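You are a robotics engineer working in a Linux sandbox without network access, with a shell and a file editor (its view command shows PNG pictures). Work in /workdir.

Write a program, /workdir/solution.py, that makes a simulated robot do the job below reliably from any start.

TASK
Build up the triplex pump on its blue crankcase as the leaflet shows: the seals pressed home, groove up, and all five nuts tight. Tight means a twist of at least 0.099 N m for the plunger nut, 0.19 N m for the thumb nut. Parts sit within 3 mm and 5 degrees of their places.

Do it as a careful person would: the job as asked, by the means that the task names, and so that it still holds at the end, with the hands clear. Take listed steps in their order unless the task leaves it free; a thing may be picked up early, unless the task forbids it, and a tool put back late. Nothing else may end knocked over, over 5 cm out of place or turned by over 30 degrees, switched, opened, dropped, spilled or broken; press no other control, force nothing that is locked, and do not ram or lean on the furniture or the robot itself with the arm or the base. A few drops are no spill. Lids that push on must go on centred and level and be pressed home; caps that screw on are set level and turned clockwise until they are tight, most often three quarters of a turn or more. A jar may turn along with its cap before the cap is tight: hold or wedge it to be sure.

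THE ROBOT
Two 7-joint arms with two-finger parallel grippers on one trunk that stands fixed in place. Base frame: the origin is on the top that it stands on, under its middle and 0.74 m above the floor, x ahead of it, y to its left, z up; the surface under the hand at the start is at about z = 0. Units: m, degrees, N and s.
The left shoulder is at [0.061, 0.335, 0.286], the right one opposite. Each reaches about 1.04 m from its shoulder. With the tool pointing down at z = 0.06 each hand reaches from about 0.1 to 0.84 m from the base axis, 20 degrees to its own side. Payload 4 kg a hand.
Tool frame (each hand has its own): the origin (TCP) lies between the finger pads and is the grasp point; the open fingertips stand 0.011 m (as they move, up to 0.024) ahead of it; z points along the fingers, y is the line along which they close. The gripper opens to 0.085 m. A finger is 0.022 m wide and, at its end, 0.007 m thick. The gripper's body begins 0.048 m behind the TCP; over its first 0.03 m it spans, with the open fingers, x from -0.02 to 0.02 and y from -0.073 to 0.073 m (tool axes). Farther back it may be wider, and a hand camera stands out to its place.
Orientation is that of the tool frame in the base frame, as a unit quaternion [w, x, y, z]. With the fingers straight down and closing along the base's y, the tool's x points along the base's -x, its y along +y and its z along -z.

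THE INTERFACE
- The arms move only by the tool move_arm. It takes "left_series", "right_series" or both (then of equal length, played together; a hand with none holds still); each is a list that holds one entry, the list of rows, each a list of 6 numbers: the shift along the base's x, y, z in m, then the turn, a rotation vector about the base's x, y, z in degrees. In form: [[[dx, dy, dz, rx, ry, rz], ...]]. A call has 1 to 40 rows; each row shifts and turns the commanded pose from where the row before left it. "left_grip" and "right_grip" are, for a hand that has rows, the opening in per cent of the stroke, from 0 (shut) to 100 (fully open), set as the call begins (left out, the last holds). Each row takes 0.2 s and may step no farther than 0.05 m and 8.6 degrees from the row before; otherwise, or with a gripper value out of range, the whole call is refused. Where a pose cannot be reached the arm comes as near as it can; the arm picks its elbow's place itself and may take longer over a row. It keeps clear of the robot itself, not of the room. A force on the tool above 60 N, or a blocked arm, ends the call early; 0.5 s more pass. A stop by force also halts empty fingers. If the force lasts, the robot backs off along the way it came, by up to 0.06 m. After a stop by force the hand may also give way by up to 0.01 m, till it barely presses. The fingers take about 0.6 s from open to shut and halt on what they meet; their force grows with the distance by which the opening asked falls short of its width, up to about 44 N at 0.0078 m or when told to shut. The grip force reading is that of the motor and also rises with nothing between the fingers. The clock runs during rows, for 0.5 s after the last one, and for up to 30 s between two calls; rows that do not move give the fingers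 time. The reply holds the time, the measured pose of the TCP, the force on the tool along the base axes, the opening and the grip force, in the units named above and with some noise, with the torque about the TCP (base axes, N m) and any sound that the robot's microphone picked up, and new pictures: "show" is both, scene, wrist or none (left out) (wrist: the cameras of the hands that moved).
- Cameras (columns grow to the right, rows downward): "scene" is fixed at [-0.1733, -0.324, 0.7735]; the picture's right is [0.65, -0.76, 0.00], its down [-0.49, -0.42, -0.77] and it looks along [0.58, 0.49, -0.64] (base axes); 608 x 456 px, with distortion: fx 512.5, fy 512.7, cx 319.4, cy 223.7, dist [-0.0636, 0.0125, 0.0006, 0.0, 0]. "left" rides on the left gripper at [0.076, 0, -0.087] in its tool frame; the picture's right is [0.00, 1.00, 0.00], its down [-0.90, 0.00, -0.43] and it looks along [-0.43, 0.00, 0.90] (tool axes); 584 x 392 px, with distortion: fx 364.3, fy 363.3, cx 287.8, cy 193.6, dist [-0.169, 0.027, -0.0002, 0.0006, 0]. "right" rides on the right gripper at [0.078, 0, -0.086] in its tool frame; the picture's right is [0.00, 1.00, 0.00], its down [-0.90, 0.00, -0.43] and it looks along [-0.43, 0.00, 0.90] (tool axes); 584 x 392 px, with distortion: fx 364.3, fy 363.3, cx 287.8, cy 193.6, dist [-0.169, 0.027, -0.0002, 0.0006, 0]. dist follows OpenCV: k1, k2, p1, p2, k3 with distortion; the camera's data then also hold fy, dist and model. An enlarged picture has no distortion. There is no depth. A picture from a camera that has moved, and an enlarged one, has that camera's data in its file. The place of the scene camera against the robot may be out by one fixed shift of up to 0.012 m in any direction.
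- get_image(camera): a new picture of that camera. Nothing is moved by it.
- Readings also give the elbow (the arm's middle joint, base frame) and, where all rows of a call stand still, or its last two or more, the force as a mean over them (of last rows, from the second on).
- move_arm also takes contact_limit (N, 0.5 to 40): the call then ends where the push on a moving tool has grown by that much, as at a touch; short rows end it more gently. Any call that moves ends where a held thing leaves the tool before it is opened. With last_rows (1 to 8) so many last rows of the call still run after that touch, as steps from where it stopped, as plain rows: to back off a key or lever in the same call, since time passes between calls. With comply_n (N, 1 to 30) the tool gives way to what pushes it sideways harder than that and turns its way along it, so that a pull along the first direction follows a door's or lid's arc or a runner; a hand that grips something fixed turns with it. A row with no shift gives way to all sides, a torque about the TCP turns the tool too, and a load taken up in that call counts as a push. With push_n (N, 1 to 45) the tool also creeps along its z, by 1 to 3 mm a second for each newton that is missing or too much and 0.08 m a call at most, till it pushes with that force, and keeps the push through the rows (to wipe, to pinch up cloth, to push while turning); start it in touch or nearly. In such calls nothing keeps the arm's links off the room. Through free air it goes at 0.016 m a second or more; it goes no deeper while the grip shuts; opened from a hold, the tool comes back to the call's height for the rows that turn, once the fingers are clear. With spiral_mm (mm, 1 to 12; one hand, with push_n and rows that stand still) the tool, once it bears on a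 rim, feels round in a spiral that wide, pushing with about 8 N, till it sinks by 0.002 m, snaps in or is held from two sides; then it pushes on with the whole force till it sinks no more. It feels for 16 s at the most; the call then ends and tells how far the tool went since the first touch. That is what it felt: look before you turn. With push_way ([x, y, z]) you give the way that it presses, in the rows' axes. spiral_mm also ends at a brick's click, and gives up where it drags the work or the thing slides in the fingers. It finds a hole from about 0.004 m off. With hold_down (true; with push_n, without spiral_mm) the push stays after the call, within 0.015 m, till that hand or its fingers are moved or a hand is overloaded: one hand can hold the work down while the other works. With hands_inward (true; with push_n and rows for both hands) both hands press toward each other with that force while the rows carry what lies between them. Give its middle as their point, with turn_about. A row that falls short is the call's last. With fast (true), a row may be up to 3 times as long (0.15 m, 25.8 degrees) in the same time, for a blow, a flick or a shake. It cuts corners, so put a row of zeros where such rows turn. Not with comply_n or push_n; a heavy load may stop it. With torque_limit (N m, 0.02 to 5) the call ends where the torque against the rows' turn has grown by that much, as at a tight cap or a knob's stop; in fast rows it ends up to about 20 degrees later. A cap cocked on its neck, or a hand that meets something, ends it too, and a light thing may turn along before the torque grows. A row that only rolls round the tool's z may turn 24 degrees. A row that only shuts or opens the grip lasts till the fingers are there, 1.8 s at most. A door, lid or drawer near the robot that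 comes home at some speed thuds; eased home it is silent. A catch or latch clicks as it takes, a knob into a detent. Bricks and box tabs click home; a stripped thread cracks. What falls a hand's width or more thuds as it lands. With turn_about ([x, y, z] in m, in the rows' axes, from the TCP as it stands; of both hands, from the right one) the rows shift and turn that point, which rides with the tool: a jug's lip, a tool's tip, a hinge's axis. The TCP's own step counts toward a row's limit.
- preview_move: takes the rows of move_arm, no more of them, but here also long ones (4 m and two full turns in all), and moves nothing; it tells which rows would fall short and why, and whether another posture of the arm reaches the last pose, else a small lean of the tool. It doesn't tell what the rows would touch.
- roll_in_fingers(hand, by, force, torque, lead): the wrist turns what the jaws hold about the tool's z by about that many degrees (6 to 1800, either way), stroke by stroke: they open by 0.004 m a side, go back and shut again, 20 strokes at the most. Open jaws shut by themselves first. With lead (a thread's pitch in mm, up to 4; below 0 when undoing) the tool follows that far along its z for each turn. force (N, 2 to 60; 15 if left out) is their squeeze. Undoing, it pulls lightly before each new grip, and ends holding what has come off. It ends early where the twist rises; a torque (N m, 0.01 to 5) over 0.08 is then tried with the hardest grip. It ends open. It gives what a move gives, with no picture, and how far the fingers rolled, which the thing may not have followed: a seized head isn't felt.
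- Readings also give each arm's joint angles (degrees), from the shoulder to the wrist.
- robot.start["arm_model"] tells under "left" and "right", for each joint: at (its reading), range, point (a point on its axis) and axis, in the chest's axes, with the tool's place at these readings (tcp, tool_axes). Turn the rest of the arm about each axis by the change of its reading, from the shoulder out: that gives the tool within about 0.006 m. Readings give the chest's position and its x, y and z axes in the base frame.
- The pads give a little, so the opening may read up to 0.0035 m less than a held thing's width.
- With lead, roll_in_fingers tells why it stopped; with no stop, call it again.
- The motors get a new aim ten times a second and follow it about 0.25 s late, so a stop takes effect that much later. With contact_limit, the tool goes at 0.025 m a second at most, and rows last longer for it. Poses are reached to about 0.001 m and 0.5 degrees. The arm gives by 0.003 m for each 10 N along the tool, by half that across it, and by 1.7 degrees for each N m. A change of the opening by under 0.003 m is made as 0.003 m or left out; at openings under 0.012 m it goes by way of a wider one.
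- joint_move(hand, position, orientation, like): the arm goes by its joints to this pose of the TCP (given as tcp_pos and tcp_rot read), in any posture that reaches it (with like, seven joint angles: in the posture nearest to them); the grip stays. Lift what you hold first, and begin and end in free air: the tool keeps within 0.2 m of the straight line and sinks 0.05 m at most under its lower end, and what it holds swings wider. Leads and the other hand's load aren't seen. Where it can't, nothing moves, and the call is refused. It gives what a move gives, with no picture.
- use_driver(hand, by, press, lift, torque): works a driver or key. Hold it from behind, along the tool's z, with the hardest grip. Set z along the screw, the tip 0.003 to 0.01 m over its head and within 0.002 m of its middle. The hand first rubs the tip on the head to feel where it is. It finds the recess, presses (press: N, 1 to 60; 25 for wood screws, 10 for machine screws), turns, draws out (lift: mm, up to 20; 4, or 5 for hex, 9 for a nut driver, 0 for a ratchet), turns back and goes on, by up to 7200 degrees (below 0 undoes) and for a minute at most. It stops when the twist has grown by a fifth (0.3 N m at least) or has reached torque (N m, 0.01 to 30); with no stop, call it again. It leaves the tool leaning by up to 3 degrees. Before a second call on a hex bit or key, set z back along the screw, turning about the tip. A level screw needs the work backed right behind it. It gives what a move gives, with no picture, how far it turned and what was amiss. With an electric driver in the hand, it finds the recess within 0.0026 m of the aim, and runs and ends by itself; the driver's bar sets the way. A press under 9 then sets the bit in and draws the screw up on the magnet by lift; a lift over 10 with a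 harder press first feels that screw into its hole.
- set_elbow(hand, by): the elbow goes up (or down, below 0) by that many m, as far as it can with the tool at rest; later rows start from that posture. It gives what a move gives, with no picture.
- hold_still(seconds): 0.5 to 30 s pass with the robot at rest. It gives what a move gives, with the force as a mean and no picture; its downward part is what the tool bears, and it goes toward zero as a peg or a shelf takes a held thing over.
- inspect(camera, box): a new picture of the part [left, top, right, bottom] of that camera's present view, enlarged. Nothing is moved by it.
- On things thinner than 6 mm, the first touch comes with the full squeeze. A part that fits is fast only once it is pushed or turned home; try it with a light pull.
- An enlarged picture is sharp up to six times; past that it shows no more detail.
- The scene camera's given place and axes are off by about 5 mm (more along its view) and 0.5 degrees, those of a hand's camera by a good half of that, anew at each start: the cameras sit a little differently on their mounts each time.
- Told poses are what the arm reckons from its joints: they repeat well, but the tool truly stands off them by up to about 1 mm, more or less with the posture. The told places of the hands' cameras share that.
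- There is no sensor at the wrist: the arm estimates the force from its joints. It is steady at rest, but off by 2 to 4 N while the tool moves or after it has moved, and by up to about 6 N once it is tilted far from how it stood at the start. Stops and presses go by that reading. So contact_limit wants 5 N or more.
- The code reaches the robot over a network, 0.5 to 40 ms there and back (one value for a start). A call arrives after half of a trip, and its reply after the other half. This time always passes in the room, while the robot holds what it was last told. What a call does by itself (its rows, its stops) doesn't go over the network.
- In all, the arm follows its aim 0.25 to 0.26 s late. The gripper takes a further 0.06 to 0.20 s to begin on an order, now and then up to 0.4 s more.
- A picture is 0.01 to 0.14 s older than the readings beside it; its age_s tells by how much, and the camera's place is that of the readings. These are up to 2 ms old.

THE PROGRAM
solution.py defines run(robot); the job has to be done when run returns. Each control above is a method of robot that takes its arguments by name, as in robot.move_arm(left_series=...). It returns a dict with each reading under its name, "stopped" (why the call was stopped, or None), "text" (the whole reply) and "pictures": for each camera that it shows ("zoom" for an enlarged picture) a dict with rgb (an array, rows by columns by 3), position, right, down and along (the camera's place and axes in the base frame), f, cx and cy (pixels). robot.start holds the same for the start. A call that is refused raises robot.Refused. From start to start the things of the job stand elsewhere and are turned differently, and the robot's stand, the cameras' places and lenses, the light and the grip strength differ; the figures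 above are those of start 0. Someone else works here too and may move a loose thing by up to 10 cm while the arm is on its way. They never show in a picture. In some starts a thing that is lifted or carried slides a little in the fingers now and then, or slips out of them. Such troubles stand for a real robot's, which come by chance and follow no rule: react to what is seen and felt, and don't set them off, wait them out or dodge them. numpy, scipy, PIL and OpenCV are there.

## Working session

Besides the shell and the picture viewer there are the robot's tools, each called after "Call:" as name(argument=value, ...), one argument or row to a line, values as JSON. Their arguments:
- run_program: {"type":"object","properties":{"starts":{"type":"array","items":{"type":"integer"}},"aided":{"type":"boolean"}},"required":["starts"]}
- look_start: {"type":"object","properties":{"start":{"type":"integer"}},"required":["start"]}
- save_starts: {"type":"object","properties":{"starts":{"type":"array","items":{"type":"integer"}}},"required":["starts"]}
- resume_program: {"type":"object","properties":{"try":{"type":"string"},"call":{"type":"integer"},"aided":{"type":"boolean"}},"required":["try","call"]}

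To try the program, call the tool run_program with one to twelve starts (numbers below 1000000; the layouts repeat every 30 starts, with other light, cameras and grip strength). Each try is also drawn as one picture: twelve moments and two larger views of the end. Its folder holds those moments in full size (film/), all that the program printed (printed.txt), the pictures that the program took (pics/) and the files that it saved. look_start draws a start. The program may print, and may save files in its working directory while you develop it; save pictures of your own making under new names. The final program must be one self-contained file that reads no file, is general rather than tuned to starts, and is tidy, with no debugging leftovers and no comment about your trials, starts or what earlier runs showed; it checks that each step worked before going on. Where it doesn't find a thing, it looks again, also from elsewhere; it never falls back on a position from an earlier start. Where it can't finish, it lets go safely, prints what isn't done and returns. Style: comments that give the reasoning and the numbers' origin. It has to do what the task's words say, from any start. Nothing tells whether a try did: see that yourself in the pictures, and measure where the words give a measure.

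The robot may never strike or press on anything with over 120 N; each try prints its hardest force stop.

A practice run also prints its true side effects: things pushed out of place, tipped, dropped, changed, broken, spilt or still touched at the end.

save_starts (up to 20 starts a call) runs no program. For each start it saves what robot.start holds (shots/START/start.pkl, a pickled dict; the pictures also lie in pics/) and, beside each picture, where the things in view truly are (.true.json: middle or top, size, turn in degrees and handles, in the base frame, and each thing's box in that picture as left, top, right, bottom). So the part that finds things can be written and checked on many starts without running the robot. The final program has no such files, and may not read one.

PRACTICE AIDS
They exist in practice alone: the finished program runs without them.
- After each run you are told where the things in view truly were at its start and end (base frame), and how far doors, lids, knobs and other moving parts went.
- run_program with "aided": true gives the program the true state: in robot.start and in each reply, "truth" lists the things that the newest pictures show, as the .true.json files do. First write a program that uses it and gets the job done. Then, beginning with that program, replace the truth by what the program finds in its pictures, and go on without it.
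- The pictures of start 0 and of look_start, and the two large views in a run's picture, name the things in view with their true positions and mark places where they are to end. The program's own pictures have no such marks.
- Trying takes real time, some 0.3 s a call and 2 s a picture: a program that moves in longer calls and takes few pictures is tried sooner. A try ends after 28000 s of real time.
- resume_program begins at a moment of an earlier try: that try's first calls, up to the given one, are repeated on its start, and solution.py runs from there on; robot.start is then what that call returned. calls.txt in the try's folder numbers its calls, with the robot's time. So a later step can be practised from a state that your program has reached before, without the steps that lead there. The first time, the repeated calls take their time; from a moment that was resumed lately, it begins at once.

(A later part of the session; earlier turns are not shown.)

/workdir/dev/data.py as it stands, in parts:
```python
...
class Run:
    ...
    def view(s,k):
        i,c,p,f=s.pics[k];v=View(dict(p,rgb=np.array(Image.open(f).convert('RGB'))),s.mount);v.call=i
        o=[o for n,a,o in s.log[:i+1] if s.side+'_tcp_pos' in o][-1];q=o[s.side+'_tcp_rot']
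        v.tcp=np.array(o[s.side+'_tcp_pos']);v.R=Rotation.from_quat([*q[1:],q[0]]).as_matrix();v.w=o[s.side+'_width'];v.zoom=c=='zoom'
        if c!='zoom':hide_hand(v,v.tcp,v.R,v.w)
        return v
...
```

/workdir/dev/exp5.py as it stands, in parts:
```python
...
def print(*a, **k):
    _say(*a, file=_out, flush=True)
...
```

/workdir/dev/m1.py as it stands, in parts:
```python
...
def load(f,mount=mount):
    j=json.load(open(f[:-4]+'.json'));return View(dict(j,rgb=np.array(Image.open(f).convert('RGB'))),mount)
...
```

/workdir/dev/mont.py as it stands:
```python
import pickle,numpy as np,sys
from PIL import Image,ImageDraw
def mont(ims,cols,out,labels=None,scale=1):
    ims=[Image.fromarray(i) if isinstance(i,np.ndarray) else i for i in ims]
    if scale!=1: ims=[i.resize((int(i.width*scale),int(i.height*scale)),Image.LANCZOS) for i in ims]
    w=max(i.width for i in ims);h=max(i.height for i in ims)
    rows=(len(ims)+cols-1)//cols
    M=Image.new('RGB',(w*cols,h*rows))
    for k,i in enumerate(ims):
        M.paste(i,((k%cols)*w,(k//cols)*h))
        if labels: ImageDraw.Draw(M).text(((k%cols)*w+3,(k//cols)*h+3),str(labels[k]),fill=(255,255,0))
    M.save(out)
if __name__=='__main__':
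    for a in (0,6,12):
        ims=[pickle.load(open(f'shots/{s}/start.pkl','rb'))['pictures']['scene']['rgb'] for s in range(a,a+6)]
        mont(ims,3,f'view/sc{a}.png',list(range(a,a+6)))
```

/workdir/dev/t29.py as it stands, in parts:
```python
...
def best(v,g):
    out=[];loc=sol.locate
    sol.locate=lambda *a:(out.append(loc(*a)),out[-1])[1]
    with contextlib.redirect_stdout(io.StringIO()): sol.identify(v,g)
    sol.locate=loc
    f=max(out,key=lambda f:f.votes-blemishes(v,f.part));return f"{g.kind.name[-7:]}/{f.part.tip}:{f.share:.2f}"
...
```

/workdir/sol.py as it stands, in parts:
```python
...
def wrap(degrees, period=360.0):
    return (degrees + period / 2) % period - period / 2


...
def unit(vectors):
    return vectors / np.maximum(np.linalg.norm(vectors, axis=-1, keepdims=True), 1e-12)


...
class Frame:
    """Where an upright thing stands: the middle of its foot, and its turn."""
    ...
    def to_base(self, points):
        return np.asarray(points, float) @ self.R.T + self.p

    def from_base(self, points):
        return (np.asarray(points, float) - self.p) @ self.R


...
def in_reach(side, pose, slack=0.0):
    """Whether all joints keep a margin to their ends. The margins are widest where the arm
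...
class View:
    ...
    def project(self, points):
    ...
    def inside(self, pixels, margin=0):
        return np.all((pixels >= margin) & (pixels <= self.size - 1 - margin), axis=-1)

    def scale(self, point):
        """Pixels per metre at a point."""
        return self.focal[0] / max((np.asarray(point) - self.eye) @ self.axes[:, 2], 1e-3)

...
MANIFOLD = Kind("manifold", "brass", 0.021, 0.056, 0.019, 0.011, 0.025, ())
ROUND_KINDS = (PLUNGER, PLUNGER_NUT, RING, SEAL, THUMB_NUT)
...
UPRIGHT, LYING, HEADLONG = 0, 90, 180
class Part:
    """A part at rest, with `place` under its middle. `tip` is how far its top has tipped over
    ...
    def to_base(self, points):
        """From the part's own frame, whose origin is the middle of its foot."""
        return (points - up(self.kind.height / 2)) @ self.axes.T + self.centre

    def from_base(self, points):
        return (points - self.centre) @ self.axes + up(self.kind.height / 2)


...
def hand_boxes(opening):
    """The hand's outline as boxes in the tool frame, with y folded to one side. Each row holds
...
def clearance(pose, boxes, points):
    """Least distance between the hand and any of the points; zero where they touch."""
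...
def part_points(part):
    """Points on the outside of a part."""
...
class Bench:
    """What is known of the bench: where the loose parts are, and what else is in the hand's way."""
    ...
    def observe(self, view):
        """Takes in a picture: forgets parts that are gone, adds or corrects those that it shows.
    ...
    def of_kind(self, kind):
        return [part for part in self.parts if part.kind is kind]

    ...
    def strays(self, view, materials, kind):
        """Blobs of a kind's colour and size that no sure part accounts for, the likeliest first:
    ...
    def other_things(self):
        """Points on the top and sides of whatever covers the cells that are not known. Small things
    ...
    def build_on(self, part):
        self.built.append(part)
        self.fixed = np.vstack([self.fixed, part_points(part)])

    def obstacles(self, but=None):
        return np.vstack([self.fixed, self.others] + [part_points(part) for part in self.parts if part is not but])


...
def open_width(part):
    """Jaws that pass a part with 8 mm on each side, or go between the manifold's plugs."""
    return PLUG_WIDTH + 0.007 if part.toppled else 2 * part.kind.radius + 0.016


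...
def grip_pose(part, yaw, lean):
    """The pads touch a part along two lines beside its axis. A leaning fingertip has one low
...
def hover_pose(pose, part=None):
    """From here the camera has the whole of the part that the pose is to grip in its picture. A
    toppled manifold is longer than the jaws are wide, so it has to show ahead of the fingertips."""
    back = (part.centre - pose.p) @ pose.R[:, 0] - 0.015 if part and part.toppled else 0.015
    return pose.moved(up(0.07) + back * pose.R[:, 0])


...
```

```bash
cd /workdir && cat dev/harness.py dev/drop.py dev/lost.py; ls dev; ls runs | tail -30; cat dev/pics.py
```

```text
# ---- development harness (not part of the final program)
import pickle as _pickle, time as _time, traceback as _tb
np.set_printoptions(precision=4, suppress=True, linewidth=200)
_run = run
_say = print; _out = open('debug.txt', 'w')
def print(*a, **k):
    _say(*a, file=_out, flush=True)
class _Spy:
    def __init__(s, robot):
        s._r = robot; s.start = robot.start; s.Refused = robot.Refused; s.log = []; s.t = 0
        s.log.append(('start', {}, s._slim(robot.start)))
    def _slim(s, o):
        o = dict(o); o['pictures'] = {c: {k: v for k, v in p.items() if k != 'rgb'} for c, p in o.get('pictures', {}).items()}
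        return o
    def __getattr__(s, name):
        def call(**k):
            t0 = _time.time()
            try: o = getattr(s._r, name)(**k)
            except s.Refused as e:
                print('   REFUSED', name, e); raise
            s.log.append((name, k, s._slim(o)))
            h = k.get('hand') or ('left' if 'left_series' in k else 'right')
            if h + '_tcp_pos' in o and name not in ('get_image', 'inspect'):
                ex = [x for x in o['text'].split('\n') if not x.startswith(('left', 'right', 'chest', 't:', 'stopped', 'truth'))]
                n = len(k[h + '_series'][0]) if name == 'move_arm' else ''
                print(f"   #{len(s.log)-1} {name[:5]} {h[0]}{n} t{o['t']} p{np.array(o[h+'_tcp_pos'])} F{np.array(o[h+'_contact_force'])} Tz{o[h+'_ft_torque'][2]} w{o[h+'_width']} q{np.round(o[h+'_joint angles']).astype(int)}", (o['stopped'] or '')[:110], *ex)
            return o
        return call
def run(robot):
    spy = _Spy(robot); t0 = _time.time(); globals()['SPY'] = spy
    try: _run(spy)
    except Exception: print(_tb.format_exc()); _say(_tb.format_exc()[-300:])
    finally:
        _pickle.dump(spy.log, open('log.pkl', 'wb')); print('real', round(_time.time() - t0), 'from', _time.strftime('%H:%M:%S', _time.gmtime(t0)))

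# ---- practice-only test: lets parts go in mid-carry, skips the screwing
import random as _random
_TRUE = {'plunger': 'ceramic plunger', 'plunger nut': 'plunger nut', 'brass ring': 'brass ring', 'seal': 'plunger seal', 'thumb nut': 'thumb nut', 'manifold': 'pump manifold'}
_S = dict(fuse=None, drops=0, job=None, total=0)
_follow, _grip = Arm.follow, Worker.grip
def _f(self, poses, opening=None, **options):
    job = _S['job']
    if _S['fuse'] is not None and opening is None and not options and job.hold:
        if _S['fuse'] < len(poses):
            k, _S['fuse'] = _S['fuse'], None
            if k: _follow(self, poses[:k])
            _follow(self, poses[k:k + 2], job.hold.width + 0.008); self.resume()
            _S['drops'] += 1; _S['total'] += 1
            print('DROP', job.hold.kind.name, 'call', len(SPY.log) - 1, job.case.from_base(self.p).round(3))
            raise Trouble('let go')
        _S['fuse'] -= len(poses)
    elif options: _S['fuse'] = None
    return _follow(self, poses, opening, **options)
def _g(self, part, pose):
    _S['fuse'] = None
    _grip(self, part, pose)
    print('GRIP', part.kind.name, part.tip, self.case.from_base(part.place).round(3), 'lean', round(pose.lean), self.arm.side)
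    if not _S['drops'] and self.case.from_base(part.place)[2] < 0.003: _S['fuse'] = _S['rng'].randint(*FUSE)
Arm.follow, Worker.grip = _f, _g
Job.screw = lambda self, seat, high: None
SEATED = 0.0105
FUSE = (3, 15)
def _run(robot):
    job = _S['job'] = Job(robot); _S['rng'] = _random.Random(str(robot.start['left_tcp_pos']) + str(_time.time()))
    job.begin(); to_do = list(SEATS); lost = []
    print('case', job.arm.side, job.case.p, job.case.yaw, job.arm.mount * 1000)
    while to_do:
        seat = to_do[0]; job.bench.kinds = {s.kind for s in to_do}; _S['drops'] = 0; print('SEAT', seat.kind.name, seat.x, 'call', len(SPY.log) - 1)
        _pickle.dump((job.case.p, job.case.yaw, job.main.side, job.arm.side, job.main.mount, job.spare.mount, job.bench.known,
                      [(p.kind.name, p.place, p.yaw, p.tip, p.score) for p in job.bench.parts], [tuple(p.place) + (p.kind.name,) for p in job.bench.built]),
                     open(f'state{len(SPY.log) - 1}.pkl', 'wb'))
        try: job.fit(seat, sum(s.kind is seat.kind for s in to_do))
        except Trouble as e:
            print('LOST', seat.kind.name, e); lost.append(seat.kind.name); job.finish()
            if seat.kind is MANIFOLD: break
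            to_do = to_do[:1] + [s for s in to_do[1:] if s.x != seat.x or s.kind is MANIFOLD or seat.kind not in (PLUNGER, RING)]
        del to_do[0]
    job.finish(); _say(_S['total'], 'drops; lost', lost)
import sys;sys.path[:0]=['.','dev']
from data import *
for d in sorted(glob.glob('runs/'+sys.argv[1]+'_*')):
    txt=open(d+'/debug.txt').read();log=pickle.load(open(d+'/log.pkl','rb'))
    m=re.search(r'^case \S+ \[(.*?)\] (\S+)',txt,re.M);case=Frame([float(v) for v in m[1].split()],float(m[2]))
    blocks=txt.split('\nSEAT ')[1:]
    for b in blocks:
        if 'LOST' not in b: continue
        L=[l for l in b.split('\n') if not l.startswith('   ')];kind=re.match(r'[a-z ]+',L[0])[0].strip()
        calls=[int(c) for c in re.findall(r'#(\d+) ',b)]
        seen={}
        for n,a,o in log[calls[0]+8:calls[-1]+1]:
            ts=[t for t in o.get('truth',[]) if NAMES.get(t['name'])==kind]
            for t in ts:
                p=case.from_base(t['centre'])
                if not(abs(p[1])<.003 and p[2]>.05): seen[tuple(p.round(2))]=(p.round(3),round(wrap(t.get('turn',t.get('turned',0))-case.yaw)))
        print(d[5:],L[0],'..',calls[-1],[(list(map(float,p)),y) for p,y in list(seen.values())[-2:]])
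        S=[l.replace('Setback: ','').replace(kind,'*')[:28] for l in L[1:] if l.startswith('Setb')]
        print('    ',[s[:12] for s in S])
base.py
data.py
drop.py
e.py
edit.py
ends.py
exp1.py
exp2.py
exp3.py
exp4.py
exp5.py
exp6.py
exp7.py
exp8.py
geo.py
harness.py
kin_test.py
lost.py
m1.py
m10.py
m2.py
m3.py
m4.py
m5.py
m6.py
m7.py
m8.py
m9.py
miss.py
mont.py
pics.py
q.py
q2.py
q3.py
q4.py
q5.py
replay.py
show.py
st154.py
sum.py
t1.py
t10.py
t11.py
t12.py
t13.py
t14.py
t15.py
t16.py
t17.py
t18.py
t19.py
t2.py
t20.py
t21.py
t22.py
t23.py
t24.py
t25.py
t26.py
t27.py
t28.py
t29.py
t3.py
t30.py
t31.py
t32.py
t33.py
t34.py
t35.py
t36.py
t37.py
t38.py
t39.py
t4.py
t40.py
t41.py
t42.py
t43.py
t44.py
t45.py
t5.py
t6.py
t7.py
t8.py
t9.py
unused.py
041_start174
041_start175
041_start176
041_start177
041_start178
041_start179
042_start180
042_start181
042_start182
042_start183
042_start184
042_start186
042_start188
042_start190
042_start193
042_start196
042_start201
042_start203
043_start0
043_start1
043_start12
043_start16
043_start2
043_start20
043_start3
043_start4
043_start5
043_start6
043_start7
043_start8
import sys,glob;sys.path[:0]=['.','dev']
from mont import *
d,cols,scale=sys.argv[1],int(sys.argv[2]),float(sys.argv[3])
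mont([Image.open(glob.glob(f'runs/{d}/pics/{int(k):03d}_*.png')[0]).convert('RGB') for k in sys.argv[4:]],cols,'view/a.png',sys.argv[4:],scale)
```

```bash
cd /workdir && python3 dev/lost.py 043 | head -60
```

```text
043_start0 plunger 0.04 call 98 .. 202 [([0.097, -0.047, 0.032], -90)]
     ['no * is foun', 'no * is foun', 'no * is foun', 'no * is foun', 'no * is foun', 'no * is foun']
043_start1 plunger 0.04 call 158 .. 327 [([-0.099, -0.163, 0.111], -90), ([-0.035, -0.149, 0.009], -90)]
     ['let go.', 'no * is foun', 'no * is foun', 'no * is foun', 'no * is foun', 'no * is foun']
043_start12 brass ring 0.0 call 325 .. 411 [([0.399, -0.178, 0.015], -135), ([0.802, -0.244, 0.015], -135)]
     ['let go.', 'no * is foun', 'the * is not', 'the * is not', 'the * is not', 'the * is not']
043_start12 brass ring 0.04 call 411 .. 488 [([0.802, -0.244, 0.015], -135), ([1.029, 2.229, -0.725], -135)]
     ['no * is foun', 'the * is not', 'the * is not', 'the * is not', 'the * is not', 'the * is not']
043_start16 manifold 0.0 call 486 .. 581 [([-0.183, -0.169, 0.028], -135)]
     ['let go.', 'no * is foun', 'no * is foun', 'no * is foun', 'no * is foun', 'no * is foun']
043_start20 thumb nut 0.078 call 535 .. 631 [([0.126, -0.001, 0.013], -135)]
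     ['no * is foun', 'no * is foun', 'no * is foun', 'no * is foun', 'no * is foun', 'no * is foun']
043_start3 plunger nut 0.04 call 258 .. 500 [([0.062, -0.165, 0.008], -90)]
     ['no * is foun', 'no * is foun', 'no * is foun', 'the * is not', 'no * is foun', 'the * is not']
043_start4 plunger 0.04 call 101 .. 215 [([0.172, 0.229, 0.009], -135)]
     ['no * is foun', 'no * is foun', 'no * is foun', 'no * is foun', 'no * is foun', 'no * is foun']
043_start4 seal -0.04 call 383 .. 432 [([0.024, 0.154, 0.005], -135), ([0.069, -0.112, 0.005], -135)]
     ['let go.', 'the fingers ', 'the part sli', 'the fingers ', 'the fingers ', 'the fingers ']
043_start4 manifold 0.0 call 478 .. 551 [([-0.258, 0.149, 0.028], -135), ([-0.273, 0.149, 0.098], -135)]
     ['let go.', 'the * does n', 'the * does n', 'the part sli', 'the * does n', 'the part sli']
043_start5 plunger 0.04 call 102 .. 219 [([0.061, -0.163, 0.019], -90)]
     ['no * is foun', 'no * is foun', 'no * is foun', 'no * is foun', 'no * is foun', 'no * is foun']
043_start5 manifold 0.0 call 438 .. 538 [([-0.027, -0.174, 0.028], -90)]
     ['let go.', 'no * is foun', 'no * is foun', 'no * is foun', 'no * is foun', 'no * is foun']
043_start6 thumb nut 0.078 call 509 .. 584 [([-1.352, 0.354, -0.727], -90)]
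     ['no * is foun', 'the * is not', 'the * is not', 'the * is not', 'the * is not', 'no * is foun']
043_start7 plunger 0.04 call 106 .. 232 [([0.057, -0.091, 0.009], -90), ([0.057, -0.085, 0.009], -90)]
     ['the * is not', 'the * is not', 'let go.', 'no * is foun', 'no * is foun', 'no * is foun']
043_start8 plunger 0.04 call 98 .. 206 [([0.202, 0.041, 0.009], -135)]
     ['no * is foun', 'no * is foun', 'no * is foun', 'no * is foun', 'no * is foun', 'no * is foun']
043_start8 manifold 0.0 call 421 .. 520 [([-0.014, -0.157, 0.024], -135)]
     ['let go.', 'no * is foun', 'no * is foun', 'no * is foun', 'no * is foun', 'no * is foun']
```

```bash
cd /workdir && cat dev/data.py | head -60; ls runs/043_start8 | head -30; grep -n "SEAT\|DROP\|GRIP\|Setback\|LOST" runs/043_start8/debug.txt | head -30; sed -n 1,5p runs/043_start8/calls.txt; ls runs/043_start8/pics | sed -n 1,200p | tr '\n' ' '
```

```text
import sys;sys.path[:0]=['.','dev']
from sol import *
from mont import *
import pickle,glob,re,json,time
np.set_printoptions(precision=4,suppress=True,linewidth=200)
NAMES={'ceramic plunger':'plunger','plunger nut':'plunger nut','brass ring':'brass ring','plunger seal':'seal','thumb nut':'thumb nut','pump manifold':'manifold'}
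class Run:
    def __init__(s,d):
        s.d=d=d if d.startswith('runs') else 'runs/'+d;s.log=pickle.load(open(d+'/log.pkl','rb'));txt=open(d+'/debug.txt').read()
        m=re.search(r'^case \S+ \[(.*?)\] (\S+) \[(.*?)\]',txt,re.M)
        s.case=Frame([float(v) for v in m[1].split()],float(m[2]));s.mount=np.array([float(v) for v in m[3].split()])/1000
        files=[f for f in sorted(glob.glob(d+'/pics/*.png')) if '/000_' not in f];s.pics=[];k=0;s.truth={}
        for i,(name,args,o) in enumerate(s.log):
            for t in o.get('truth',[]):
                if t['name'] in NAMES and i<40: s.truth[(NAMES[t['name']],*t['centre'][:2])]=t
            if i==0: continue
            for c,p in o['pictures'].items():
                s.pics.append((i,c,p,files[k]));k+=1
        s.side=s.pics[0][1]
    def view(s,k):
        i,c,p,f=s.pics[k];v=View(dict(p,rgb=np.array(Image.open(f).convert('RGB'))),s.mount);v.call=i
        o=[o for n,a,o in s.log[:i+1] if s.side+'_tcp_pos' in o][-1];q=o[s.side+'_tcp_rot']
        v.tcp=np.array(o[s.side+'_tcp_pos']);v.R=Rotation.from_quat([*q[1:],q[0]]).as_matrix();v.w=o[s.side+'_width'];v.zoom=c=='zoom'
        if c!='zoom':hide_hand(v,v.tcp,v.R,v.w)
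        return v
    def at(s,call):
        return s.view([p[0] for p in s.pics].index(call))
    def views(s): return [s.view(k) for k in range(len(s.pics))]
def runs(*pats): return [Run(d) for p in pats for d in sorted(glob.glob('runs/'+p))]
calls.txt
debug.txt
film
film.png
log.pkl
pics
printed.txt
solution.py
state206.pkl
state240.pkl
state290.pkl
state312.pkl
state34.pkl
state364.pkl
state395.pkl
state421.pkl
state69.pkl
state98.pkl
24:SEAT plunger -0.04 call 34
28:GRIP plunger 0 [ 0.194 -0.037  0.   ] lean 0 right
32:DROP plunger call 42 [ 0.093 -0.048  0.149]
33:Setback: let go.
42:GRIP plunger 0 [-0.217  0.008  0.   ] lean 0 right
50:SEAT plunger 0.0 call 69
54:GRIP plunger 0 [0.045 0.106 0.   ] lean 0 right
57:DROP plunger call 76 [0.038 0.092 0.129]
58:Setback: let go.
66:GRIP plunger 0 [0.038 0.094 0.   ] lean 0 right
73:SEAT plunger 0.04 call 98
74:Setback: no plunger is found where it can be gripped.
88:Setback: no plunger is found where it can be gripped.
98:Setback: no plunger is found where it can be gripped.
112:Setback: no plunger is found where it can be gripped.
125:Setback: no plunger is found where it can be gripped.
135:Setback: no plunger is found where it can be gripped.
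136:LOST plunger no plunger is found where it can be gripped
138:SEAT plunger nut -0.04 call 206
142:GRIP plunger nut 0 [ 0.145 -0.117  0.   ] lean 0 right
146:DROP plunger nut call 214 [ 0.098 -0.112  0.136]
147:Setback: let go.
156:GRIP plunger nut 0 [ 0.253 -0.195  0.   ] lean 0 right
164:SEAT plunger nut 0.0 call 240
168:GRIP plunger nut 0 [0.098 0.142 0.   ] lean 8 right
172:DROP plunger nut call 248 [ 0.154 -0.003  0.13 ]
173:Setback: let go.
179:GRIP plunger nut 90 [ 0.121 -0.092  0.   ] lean 0 right
189:GRIP plunger nut 90 [ 0.149 -0.123  0.   ] lean 35 right
200:GRIP plunger nut 0 [ 0.178 -0.122  0.   ] lean 0 right
1 1.7 s move_arm
2 3.6 s move_arm
3 11.4 s joint_move
4 12.1 s move_arm
5 12.8 s move_arm
000_left.json 000_left.png 000_right.json 000_right.png 000_scene.json 000_scene.png 009_right.json 009_right.png 011_right.json 011_right.png 014_right.json 014_right.png 016_right.json 016_right.png 019_right.json 019_right.png 023_right.json 023_right.png 025_right.json 025_right.png 028_right.json 028_right.png 035_right.json 035_right.png 039_right.json 039_right.png 042_right.json 042_right.png 044_right.json 044_right.png 047_right.json 047_right.png 048_zoom.json 048_zoom.png 059_right.json 059_right.png 060_zoom.json 060_zoom.png 063_right.json 063_right.png 065_right.json 065_right.png 066_right.json 066_right.png 067_zoom.json 067_zoom.png 070_right.json 070_right.png 071_zoom.json 071_zoom.png 078_right.json 078_right.png 079_zoom.json 079_zoom.png 085_right.json 085_right.png 086_zoom.json 086_zoom.png 089_right.json 089_right.png 090_zoom.json 090_zoom.png 099_right.json 099_right.png 100_zoom.json 100_zoom.png 103_right.json 103_right.png 105_right.json 105_right.png 106_zoom.json 106_zoom.png 112_right.json 112_right.png 113_zoom.json 113_zoom.png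 119_right.json 119_right.png 120_zoom.json 120_zoom.png 125_right.json 125_right.png 126_zoom.json 126_zoom.png 128_right.json 128_right.png 130_right.json 130_right.png 132_right.json 132_right.png 135_right.json 135_right.png 137_right.json 137_right.png 139_right.json 139_right.png 140_right.json 140_right.png 141_zoom.json 141_zoom.png 144_right.json 144_right.png 146_right.json 146_right.png 148_right.json 148_right.png 151_right.json 151_right.png 152_right.json 152_right.png 153_zoom.json 153_zoom.png 156_right.json 156_right.png 158_right.json 158_right.png 160_right.json 160_right.png 162_right.json 162_right.png 165_right.json 165_right.png 167_right.json 167_right.png 169_right.json 169_right.png 171_right.json 171_right.png 175_right.json 175_right.png 177_right.json 177_right.png 179_right.json 179_right.png 182_right.json 182_right.png 183_right.json 183_right.png 184_zoom.json 184_zoom.png 186_right.json 186_right.png 188_right.json 188_right.png 193_right.json 193_right.png 195_right.json 195_right.png 198_right.json 198_right.png 202_right.json 202_right.png 204_right.json 204_right.png 210_right.json 210_right.png 212_right.json 212_right.png 214_right.json 214_right.png 216_right.json 216_right.png 218_right.json 218_right.png 221_right.json 221_right.png 224_right.json 224_right.png 226_right.json 226_right.png 228_right.json 228_right.png 230_right.json 230_right.png 233_right.json 233_right.png 235_right.json 235_right.png 237_right.json 237_right.png 239_right.json 239_right.png 242_right.json 242_right.png 243_zoom.json 243_zoom.png 253_right.json 253_right.png 254_zoom.json 254_zoom.png 256_right.json 256_right.png 258_right.json 258_right.png 259_zoom.json 259_zoom.png 262_right.json 262_right.png 263_zoom.json 263_zoom.png 
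```

```bash
cd /workdir && cat > dev/t46.py <<'E'
import sys;sys.path[:0]=['.','dev']
from data import *
KN={k.name:k for k in (*ROUND_KINDS,MANIFOLD)}
def bench_at(d,call):
    p,yaw,main,side,m1,m2,known,parts,built=pickle.load(open(f'runs/{d}/state{call}.pkl','rb'))
    case=Frame(p,yaw);b=Bench(case);b.known=known;b.parts=[Part(KN[n],pl,y,t,s) for n,pl,y,t,s in parts]
    for *pl,n in built:b.build_on(Part(KN[n],pl,yaw))
    b.others=b.other_things();return b,main
if __name__=='__main__':
    d,call,end=sys.argv[1],int(sys.argv[2]),int(sys.argv[3]);kind=KN[sys.argv[4]]
    r=Run(d);b,side=bench_at(d,call)
    for k,(i,c,p,f) in enumerate(r.pics):
        if call<=i<=end:
            v=r.view(k)
            if v.zoom:print(i,f[-12:],'zoom');continue
            m=b.observe(v);S=b.strays(v,m,kind)
            print(i,f[-13:],[(b.case.from_base(s.place)[:2].round(3).tolist(),round(s.score,2)) for s in S],[(b.case.from_base(s.place)[:2].round(3).tolist(),s.tip,round(s.score,2)) for s in b.of_kind(kind)])
E
python3 dev/t46.py 043_start8 98 140 plunger
```

```text
98 120_zoom.png zoom
102 125_right.png [([0.395, 0.179], 0.51)] [([0.2, 0.04], 90, 1.0)]
103 126_zoom.png zoom
105 128_right.png [] [([0.2, 0.04], 90, 1.0)]
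107 130_right.png [] [([0.2, 0.04], 90, 1.0)]
109 132_right.png [] [([0.2, 0.04], 90, 1.0)]
111 135_right.png [] [([0.2, 0.04], 90, 1.0)]
113 137_right.png [([-0.477, -0.11], 0.58)] [([0.2, 0.04], 90, 1.0)]
115 139_right.png [([-0.482, -0.109], 0.7), ([-0.517, -0.109], 0.69)] [([0.2, 0.04], 90, 1.0)]
116 140_right.png [([-0.486, -0.11], 0.71)] [([0.2, 0.04], 90, 1.0)]
117 141_zoom.png zoom
119 144_right.png [] [([0.2, 0.04], 90, 1.0)]
121 146_right.png [] [([0.2, 0.04], 90, 1.0)]
123 148_right.png [([0.462, 0.143], 0.4)] [([0.2, 0.04], 90, 1.0)]
125 151_right.png [([0.424, 0.102], 0.82)] [([0.2, 0.04], 90, 1.0)]
126 152_right.png [([0.424, 0.102], 0.78)] [([0.2, 0.04], 90, 1.0)]
127 153_zoom.png zoom
130 156_right.png [] [([0.2, 0.04], 90, 1.0)]
132 158_right.png [([0.13, 0.359], 0.43)] [([0.2, 0.04], 90, 1.0)]
134 160_right.png [] [([0.2, 0.04], 90, 1.0)]
136 162_right.png [] [([0.2, 0.04], 90, 1.0)]
138 165_right.png [] [([0.2, 0.04], 90, 1.0)]
140 167_right.png [] [([0.2, 0.04], 90, 1.0)]
```

```bash
cd /workdir && cat > dev/t47.py <<'E'
import sys;sys.path[:0]=['.','dev']
from t46 import *
CASES=[('043_start8',206,'plunger'),('043_start1',327,'plunger'),('043_start3',500,'plunger nut'),('043_start5',219,'plunger'),('043_start7',232,'plunger'),('043_start4',215,'plunger'),('043_start0',202,'plunger')]
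if __name__=='__main__':
  for d,call,kn in CASES:
    b,side=bench_at(d,call)
    print(d,side,b.case.p,b.case.yaw)
    for part in b.of_kind(KN[kn]):
        print('  part',b.case.from_base(part.place).round(3),round(wrap(part.yaw-b.case.yaw)),part.tip,part.score,part.place.round(3))
        pts=b.obstacles(part)
        if part.tip==LYING:
          for s in ('left','right'):
            for yaw in (part.yaw,part.yaw+180):
                row=[]
                for lean in (-55,-40,-30,-16,0,16,25,35):
                    pose=grip_pose(part,yaw,lean);bx=hand_boxes(open_width(part));h=hover_pose(pose,part)
                    row.append(f"{lean}:{'R' if in_reach(s,pose) else '-'}{'R' if in_reach(s,h,.5) else '-'}{1000*clearance(pose,bx,pts):.0f}/{1000*clearance(h,bx,pts):.0f}")
                print('    ',s[0],*row)
E
python3 dev/t47.py
```

```text
043_start8 right [ 0.4176 -0.1913 -0.0001] 134.94678600465116
  part [0.2  0.04 0.  ] -37 90 1.0 [ 0.248 -0.078  0.   ]
     l -55:--0/71 -40:--0/69 -30:--0/67 -16:-R0/63 0:RR0/51 16:RR0/36 25:RR0/31 35:RR0/29
     l -55:--0/29 -40:--0/35 -30:--0/42 -16:--0/56 0:--0/61 16:-R0/58 25:--0/55 35:--0/52
     r -55:--0/71 -40:--0/69 -30:-R0/67 -16:-R0/63 0:RR0/51 16:--0/36 25:--0/31 35:--0/29
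     r -55:--0/29 -40:--0/35 -30:--0/42 -16:-R0/56 0:RR0/61 16:RR0/58 25:RR0/55 35:RR0/52
043_start1 left [ 0.3599  0.2702 -0.    ] 90.1649336007033
043_start3 left [ 0.3603  0.2204 -0.    ] 89.88555234860274
  part [-0.486 -0.11   0.   ] 90 90 1.0 [ 0.469 -0.265  0.   ]
     l -55:RR0/15 -40:RR0/54 -30:RR0/52 -16:RR0/50 0:--0/47 16:--0/42 25:--0/0 35:--0/0
     l -55:--0/0 -40:--0/0 -30:--0/43 -16:--0/52 0:-R0/48 16:RR0/46 25:RR0/46 35:RR0/42
     r -55:--0/15 -40:--0/54 -30:--0/52 -16:-R0/50 0:RR0/47 16:RR0/42 25:RR0/0 35:RR0/0
     r -55:--0/0 -40:--0/0 -30:--0/43 -16:--0/52 0:--0/48 16:--0/46 25:--0/46 35:--0/42
  part [-0.517 -0.109  0.   ] 89 90 1.0 [ 0.469 -0.296  0.   ]
     l -55:RR0/10 -40:RR0/52 -30:RR0/51 -16:RR0/48 0:--0/46 16:--0/22 25:--0/0 35:--0/0
     l -55:--0/0 -40:--0/0 -30:--0/43 -16:--0/48 0:--0/46 16:RR0/44 25:RR0/43 35:RR0/35
     r -55:--0/10 -40:--0/52 -30:--0/51 -16:-R0/48 0:RR0/46 16:RR0/22 25:RR0/0 35:RR0/0
     r -55:--0/0 -40:--0/0 -30:--0/43 -16:--0/48 0:--0/46 16:--0/44 25:--0/43 35:--0/35
  part [-0.456 -0.11   0.   ] -82 90 1.0 [ 0.469 -0.236  0.   ]
     l -55:--0/0 -40:--0/0 -30:--0/40 -16:--0/41 0:RR0/38 16:RR0/38 25:RR0/39 35:RR0/39
     l -55:RR0/30 -40:RR0/43 -30:RR0/41 -16:RR0/38 0:RR0/34 16:--0/29 25:--0/0 35:--0/0
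     r -55:--0/0 -40:--0/0 -30:--0/40 -16:--0/41 0:--0/38 16:--0/38 25:--0/39 35:--0/39
     r -55:--0/30 -40:--0/43 -30:--0/41 -16:-R0/38 0:RR0/34 16:RR0/29 25:RR0/0 35:RR0/0
043_start5 left [ 0.3609  0.1694 -0.    ] 89.83767425590354
043_start7 left [ 0.3607  0.1701 -0.0001] 90.29819238042053
  part [ 0.057 -0.086  0.   ] 4 90 1.0 [0.446 0.227 0.   ]
     l -55:-R0/22 -40:-R0/19 -30:RR0/18 -16:RR0/21 0:RR0/30 16:RR0/29 25:RR0/27 35:RR0/25
     l -55:-R0/24 -40:RR0/34 -30:RR0/31 -16:RR0/25 0:RR0/23 16:RR0/19 25:RR0/18 35:RR0/19
     r -55:--0/22 -40:--0/19 -30:--0/18 -16:--0/21 0:RR0/30 16:RR0/29 25:RR0/27 35:RR0/25
     r -55:RR0/24 -40:RR0/34 -30:RR0/31 -16:RR0/25 0:RR0/23 16:--0/19 25:--0/18 35:--0/19
043_start4 right [ 0.4184 -0.261  -0.0001] 135.28461338409275
  part [0.171 0.228 0.   ] -7 90 1.0 [ 0.137 -0.303  0.   ]
     l -55:--0/0 -40:-R0/0 -30:-R0/0 -16:RR0/0 0:RR0/0 16:R-0/0 25:--0/0 35:--0/0
     l -55:--4/4 -40:--0/0 -30:--0/0 -16:RR0/0 0:RR0/0 16:RR0/0 25:RR0/0 35:-R0/0
     r -55:--0/0 -40:--0/0 -30:--0/0 -16:--0/0 0:--0/0 16:--0/0 25:--0/0 35:--0/0
     r -55:--4/4 -40:--0/0 -30:--0/0 -16:--0/0 0:--0/0 16:--0/0 25:--0/0 35:--0/0
043_start0 left [ 0.3615  0.1706 -0.0001] 90.19998249035147
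```

```bash
cd /workdir && cat > dev/t48.py <<'E'
import sys;sys.path[:0]=['.','dev']
from t47 import *
for d,call,kn in CASES:
    b,side=bench_at(d,call)
    for part in b.of_kind(KN[kn]):
        if d=='043_start3':continue
        print(d,b.case.from_base(part.place).round(3),round(wrap(part.yaw-b.case.yaw)))
        pose=grip_pose(part,part.yaw,0);bx=hand_boxes(open_width(part))
        print('  fixed',clearance(pose,bx,b.fixed),'others',clearance(pose,bx,b.others),[(o.kind.name,b.case.from_base(o.place).round(3).tolist(),round(clearance(pose,bx,part_points(o)),4)) for o in b.parts if o is not part and np.linalg.norm(o.place-part.place)<.1])
E
python3 dev/t48.py; python3 dev/pics.py 043_start8 2 1 125 126
```

```text
043_start8 [0.2  0.04 0.  ] -37
  fixed 0.027756664663910788 others 0.1 [('thumb nut', [0.209, 0.063, 0.0], 0.0)]
043_start7 [ 0.057 -0.086  0.   ] 4
  fixed 0.0 others 0.051247452078336087 [('plunger nut', [0.071, -0.142, 0.0], 0.019)]
043_start4 [0.171 0.228 0.   ] -7
  fixed 0.0 others 0.1 [('brass ring', [0.103, 0.181, 0.0], 0.0422)]
```

View /workdir/view/a.png

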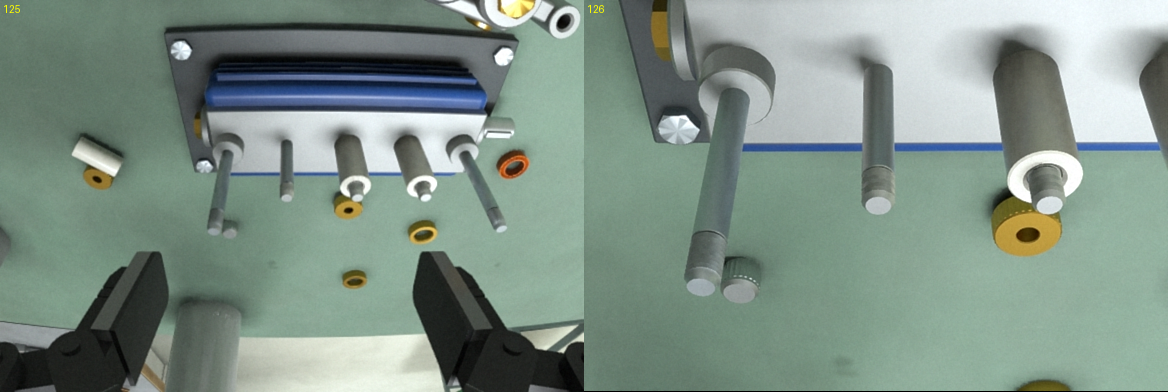

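```bash
cd /workdir && cat > dev/t49.py <<'E'
import sys;sys.path[:0]=['.','dev']
from t46 import *
L=[('043_start1',200,327,(-.035,-.149,.009)),('043_start3',300,500,(.062,-.165,.008)),('043_start5',102,219,(.061,-.163,.019)),('043_start7',180,232,(.057,-.085,.009)),('043_start4',101,215,(.172,.229,.009)),
('043_start0',98,202,(.097,-.047,.032)),('043_start20',535,631,(.126,0,.013)),('043_start16',500,581,(-.183,-.169,.028)),('043_start5',450,538,(-.027,-.174,.028)),('043_start8',435,520,(-.014,-.157,.024))]
ims=[];lab=[]
for d,a,e,p in L:
    r=Run(d);P=r.case.to_base(p);best=None
    for k,(i,c,pp,f) in enumerate(r.pics):
        if a<=i<=e and c!='zoom' and c==r.side:
            v=r.view(k);px=v.project(P)
            if v.inside(px,60) and not v.hidden[int(px[1]),int(px[0])]:
                s=unit(v.eye-P)[2]*v.scale(P)**.5
                if best is None or s>best[0]:best=(s,v,px,i)
    if best is None:print(d,'none');continue
    s,v,px,i=best;x,y=px.astype(int);h=60 if p[2]<.02 or p[2]>.03 else 110
    ims.append(Image.fromarray(v.rgb).crop((x-h*4//3,y-h,x+h*4//3,y+h)).resize((400,300),Image.LANCZOS));lab.append(f'{d[4:]} {i}')
mont(ims,4,'view/a.png',lab,1)
E
python3 dev/t49.py
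```

```text
043_start1 none
```

View /workdir/view/a.png

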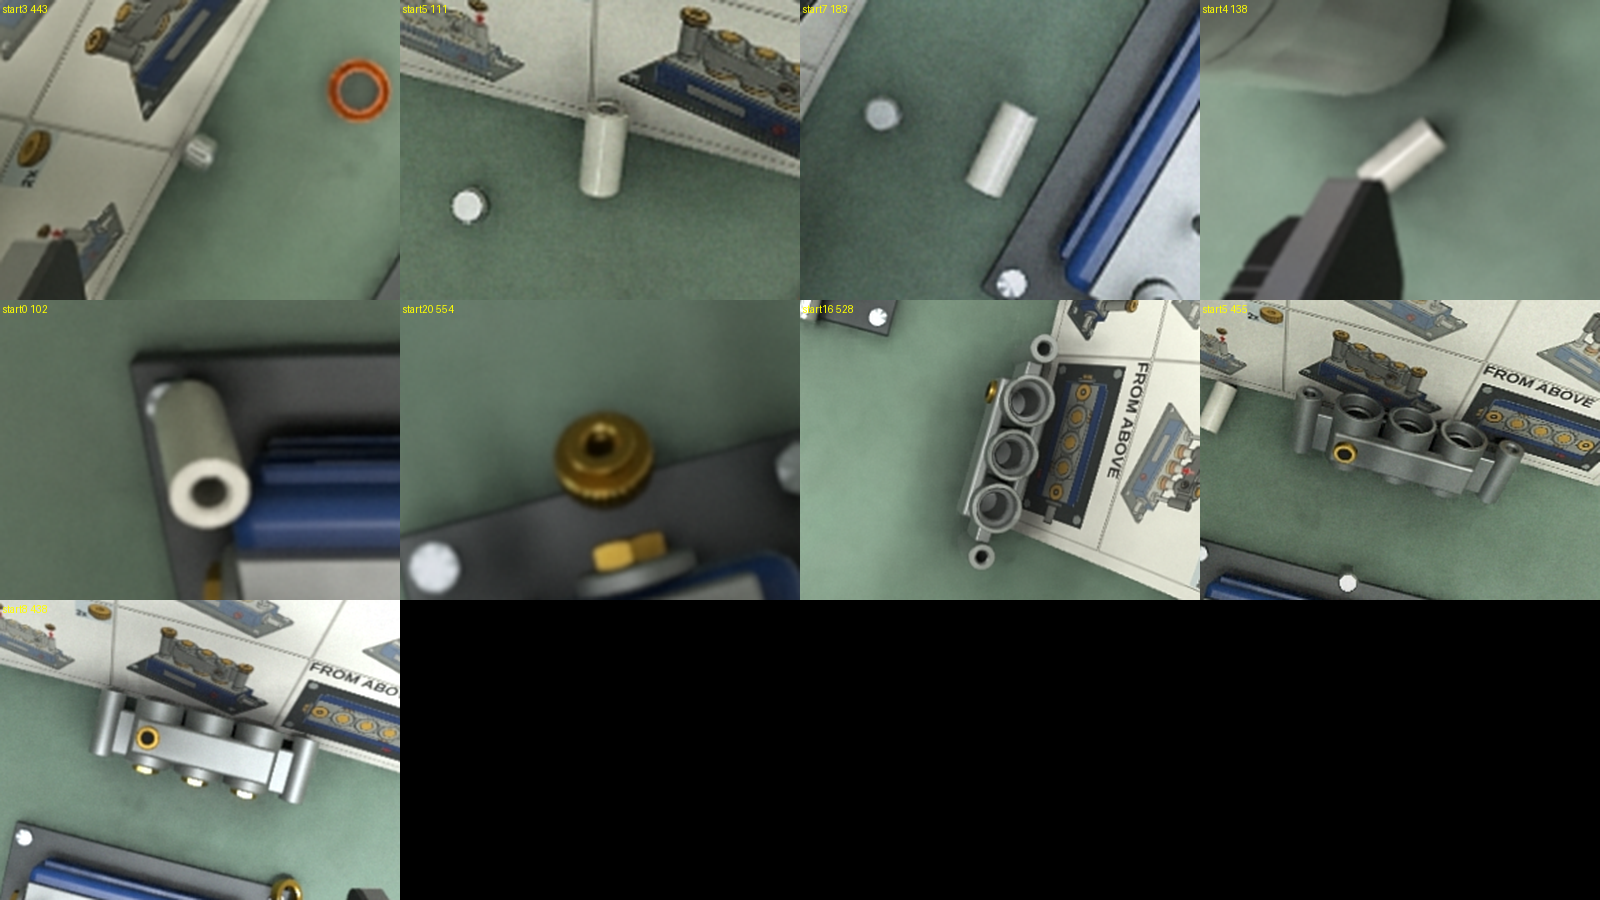

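```bash
cd /workdir && grep -n "SEAT\|DROP\|GRIP\|Setback\|LOST" runs/043_start1/debug.txt | sed -n 8,40p; python3 dev/t46.py 043_start1 158 260 plunger | cut -c1-200; grep -n "SEAT\|DROP\|GRIP\|Setback\|LOST" runs/043_start3/debug.txt | sed -n 18,50p
```

```text
65:GRIP plunger 0 [0.066 0.078 0.   ] lean 8 left
68:DROP plunger call 91 [0.06  0.062 0.109]
69:Setback: let go.
86:GRIP plunger 90 [0.06  0.092 0.   ] lean 0 right
102:GRIP plunger 90 [-0.177  0.12   0.   ] lean 35 left
113:GRIP plunger 0 [-0.36  0.24  0.  ] lean 0 left
122:SEAT plunger 0.04 call 158
132:GRIP plunger 90 [ 0.007 -0.137  0.   ] lean -16 right
136:DROP plunger call 172 [-0.144 -0.161  0.131]
137:Setback: let go.
146:Setback: no plunger is found where it can be gripped.
158:Setback: no plunger is found where it can be gripped.
196:Setback: no plunger is found where it can be gripped.
228:Setback: no plunger is found where it can be gripped.
274:Setback: no plunger is found where it can be gripped.
275:LOST plunger no plunger is found where it can be gripped
277:SEAT plunger nut -0.04 call 327
288:GRIP plunger nut 0 [ 0.365 -0.029  0.   ] lean 0 left
292:DROP plunger nut call 341 [ 0.291 -0.072  0.136]
293:Setback: let go.
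299:GRIP plunger nut 0 [0.286 0.08  0.   ] lean 0 left
306:SEAT plunger nut 0.0 call 359
310:GRIP plunger nut 0 [ 0.322 -0.065  0.   ] lean 0 left
313:DROP plunger nut call 366 [ 0.331 -0.076  0.13 ]
314:Setback: let go.
320:GRIP plunger nut 0 [ 0.332 -0.077  0.   ] lean 0 left
327:SEAT brass ring -0.04 call 384
331:GRIP brass ring 0 [-0.367  0.138  0.   ] lean 0 left
334:DROP brass ring call 391 [-0.381  0.132  0.158]
335:Setback: let go.
341:GRIP brass ring 0 [-0.344  0.125  0.   ] lean 0 left
348:SEAT brass ring 0.0 call 409
352:GRIP brass ring 0 [0.127 0.179 0.   ] lean 24 left
158 188_zoom.png zoom
166 197_right.png [([0.045, -0.097], 0.54), ([0.147, -0.024], 0.43)] [([0.007, -0.136], 90, 1.0)]
167 198_zoom.png zoom
175 207_right.png [] [([0.007, -0.136], 90, 1.0)]
177 209_right.png [] []
179 211_right.png [] []
181 214_right.png [([-0.382, 0.145], 0.71), ([-0.108, 0.292], 0.38)] []
183 216_right.png [] []
185 218_right.png [] []
187 220_right.png [([0.125, 0.16], 0.66)] []
190 223_right.png [([0.123, 0.16], 0.66), ([-0.032, 0.099], 0.48)] []
192 225_right.png [([0.125, 0.16], 0.64)] []
194 228_right.png [] []
196 230_right.png [] []
198 232_right.png [([-0.23, -0.024], 0.64)] []
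203 238_right.png [] []
208 245_right.png [([-0.472, -0.113], 0.65)] []
212 250_right.png [([-0.469, -0.109], 0.62), ([-0.548, -0.106], 0.51)] []
216 256_right.png [] []
220 261_right.png [] []
224 267_right.png [([-0.213, 0.134], 0.39)] []
228 272_right.png [([-0.113, 0.327], 0.54), ([0.087, 0.275], 0.42), ([0.061, 0.302], 0.35)] []
229 273_right.png [([0.092, 0.275], 0.56), ([-0.113, 0.327], 0.55)] []
230 274_zoom.png zoom
234 279_right.png [([-0.091, 0.31], 0.54), ([0.089, 0.286], 0.5), ([0.06, 0.095], 0.48), ([0.051, 0.314], 0.37)] []
235 280_right.png [([-0.091, 0.31], 0.55), ([0.091, 0.286], 0.48), ([0.059, 0.094], 0.47), ([0.05, 0.314], 0.38)] []
236 281_zoom.png zoom
240 287_right.png [] []
244 292_right.png [] []
250 300_right.png [] []
254 305_right.png [([0.035, 0.324], 0.38)] []
259 312_right.png [] []
115:SEAT plunger nut -0.04 call 150
119:GRIP plunger nut 0 [ 0.221 -0.039  0.   ] lean 0 left
123:DROP plunger nut call 158 [ 0.022 -0.033  0.153]
124:Setback: let go.
133:GRIP plunger nut 0 [0.14  0.202 0.   ] lean 32 left
149:GRIP plunger nut 0 [0.21  0.029 0.   ] lean 0 left
156:SEAT plunger nut 0.0 call 197
160:GRIP plunger nut 0 [0.05  0.106 0.   ] lean 32 left
164:DROP plunger nut call 205 [0.    0.111 0.13 ]
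165:Setback: let go.
178:GRIP plunger nut 180 [0.026 0.151 0.   ] lean 35 left
186:Setback: the plunger nut is not where it was seen.
193:GRIP plunger nut 0 [ 0.257 -0.119  0.   ] lean 0 left
200:SEAT plunger nut 0.04 call 258
201:Setback: no plunger nut is found where it can be gripped.
222:Setback: no plunger nut is found where it can be gripped.
238:Setback: no plunger nut is found where it can be gripped.
248:Setback: the plunger nut is not where it was seen.
277:Setback: no plunger nut is found where it can be gripped.
295:Setback: the plunger nut is not where it was seen.
296:LOST plunger nut the plunger nut is not where it was seen
298:SEAT brass ring -0.04 call 500
305:GRIP brass ring 0 [-0.283  0.133  0.   ] lean 0 left
309:DROP brass ring call 511 [-0.297  0.128  0.19 ]
310:Setback: let go.
317:GRIP brass ring 0 [-0.203  0.038  0.   ] lean 0 left
324:SEAT brass ring 0.0 call 533
328:GRIP brass ring 0 [-0.288  0.13   0.   ] lean 0 left
332:DROP brass ring call 541 [ 0.   -0.    0.19]
333:Setback: let go.
341:GRIP brass ring 0 [-0.263 -0.155  0.   ] lean 0 left
348:SEAT brass ring 0.04 call 563
352:GRIP brass ring 0 [ 0.018 -0.158  0.   ] lean 0 left
```

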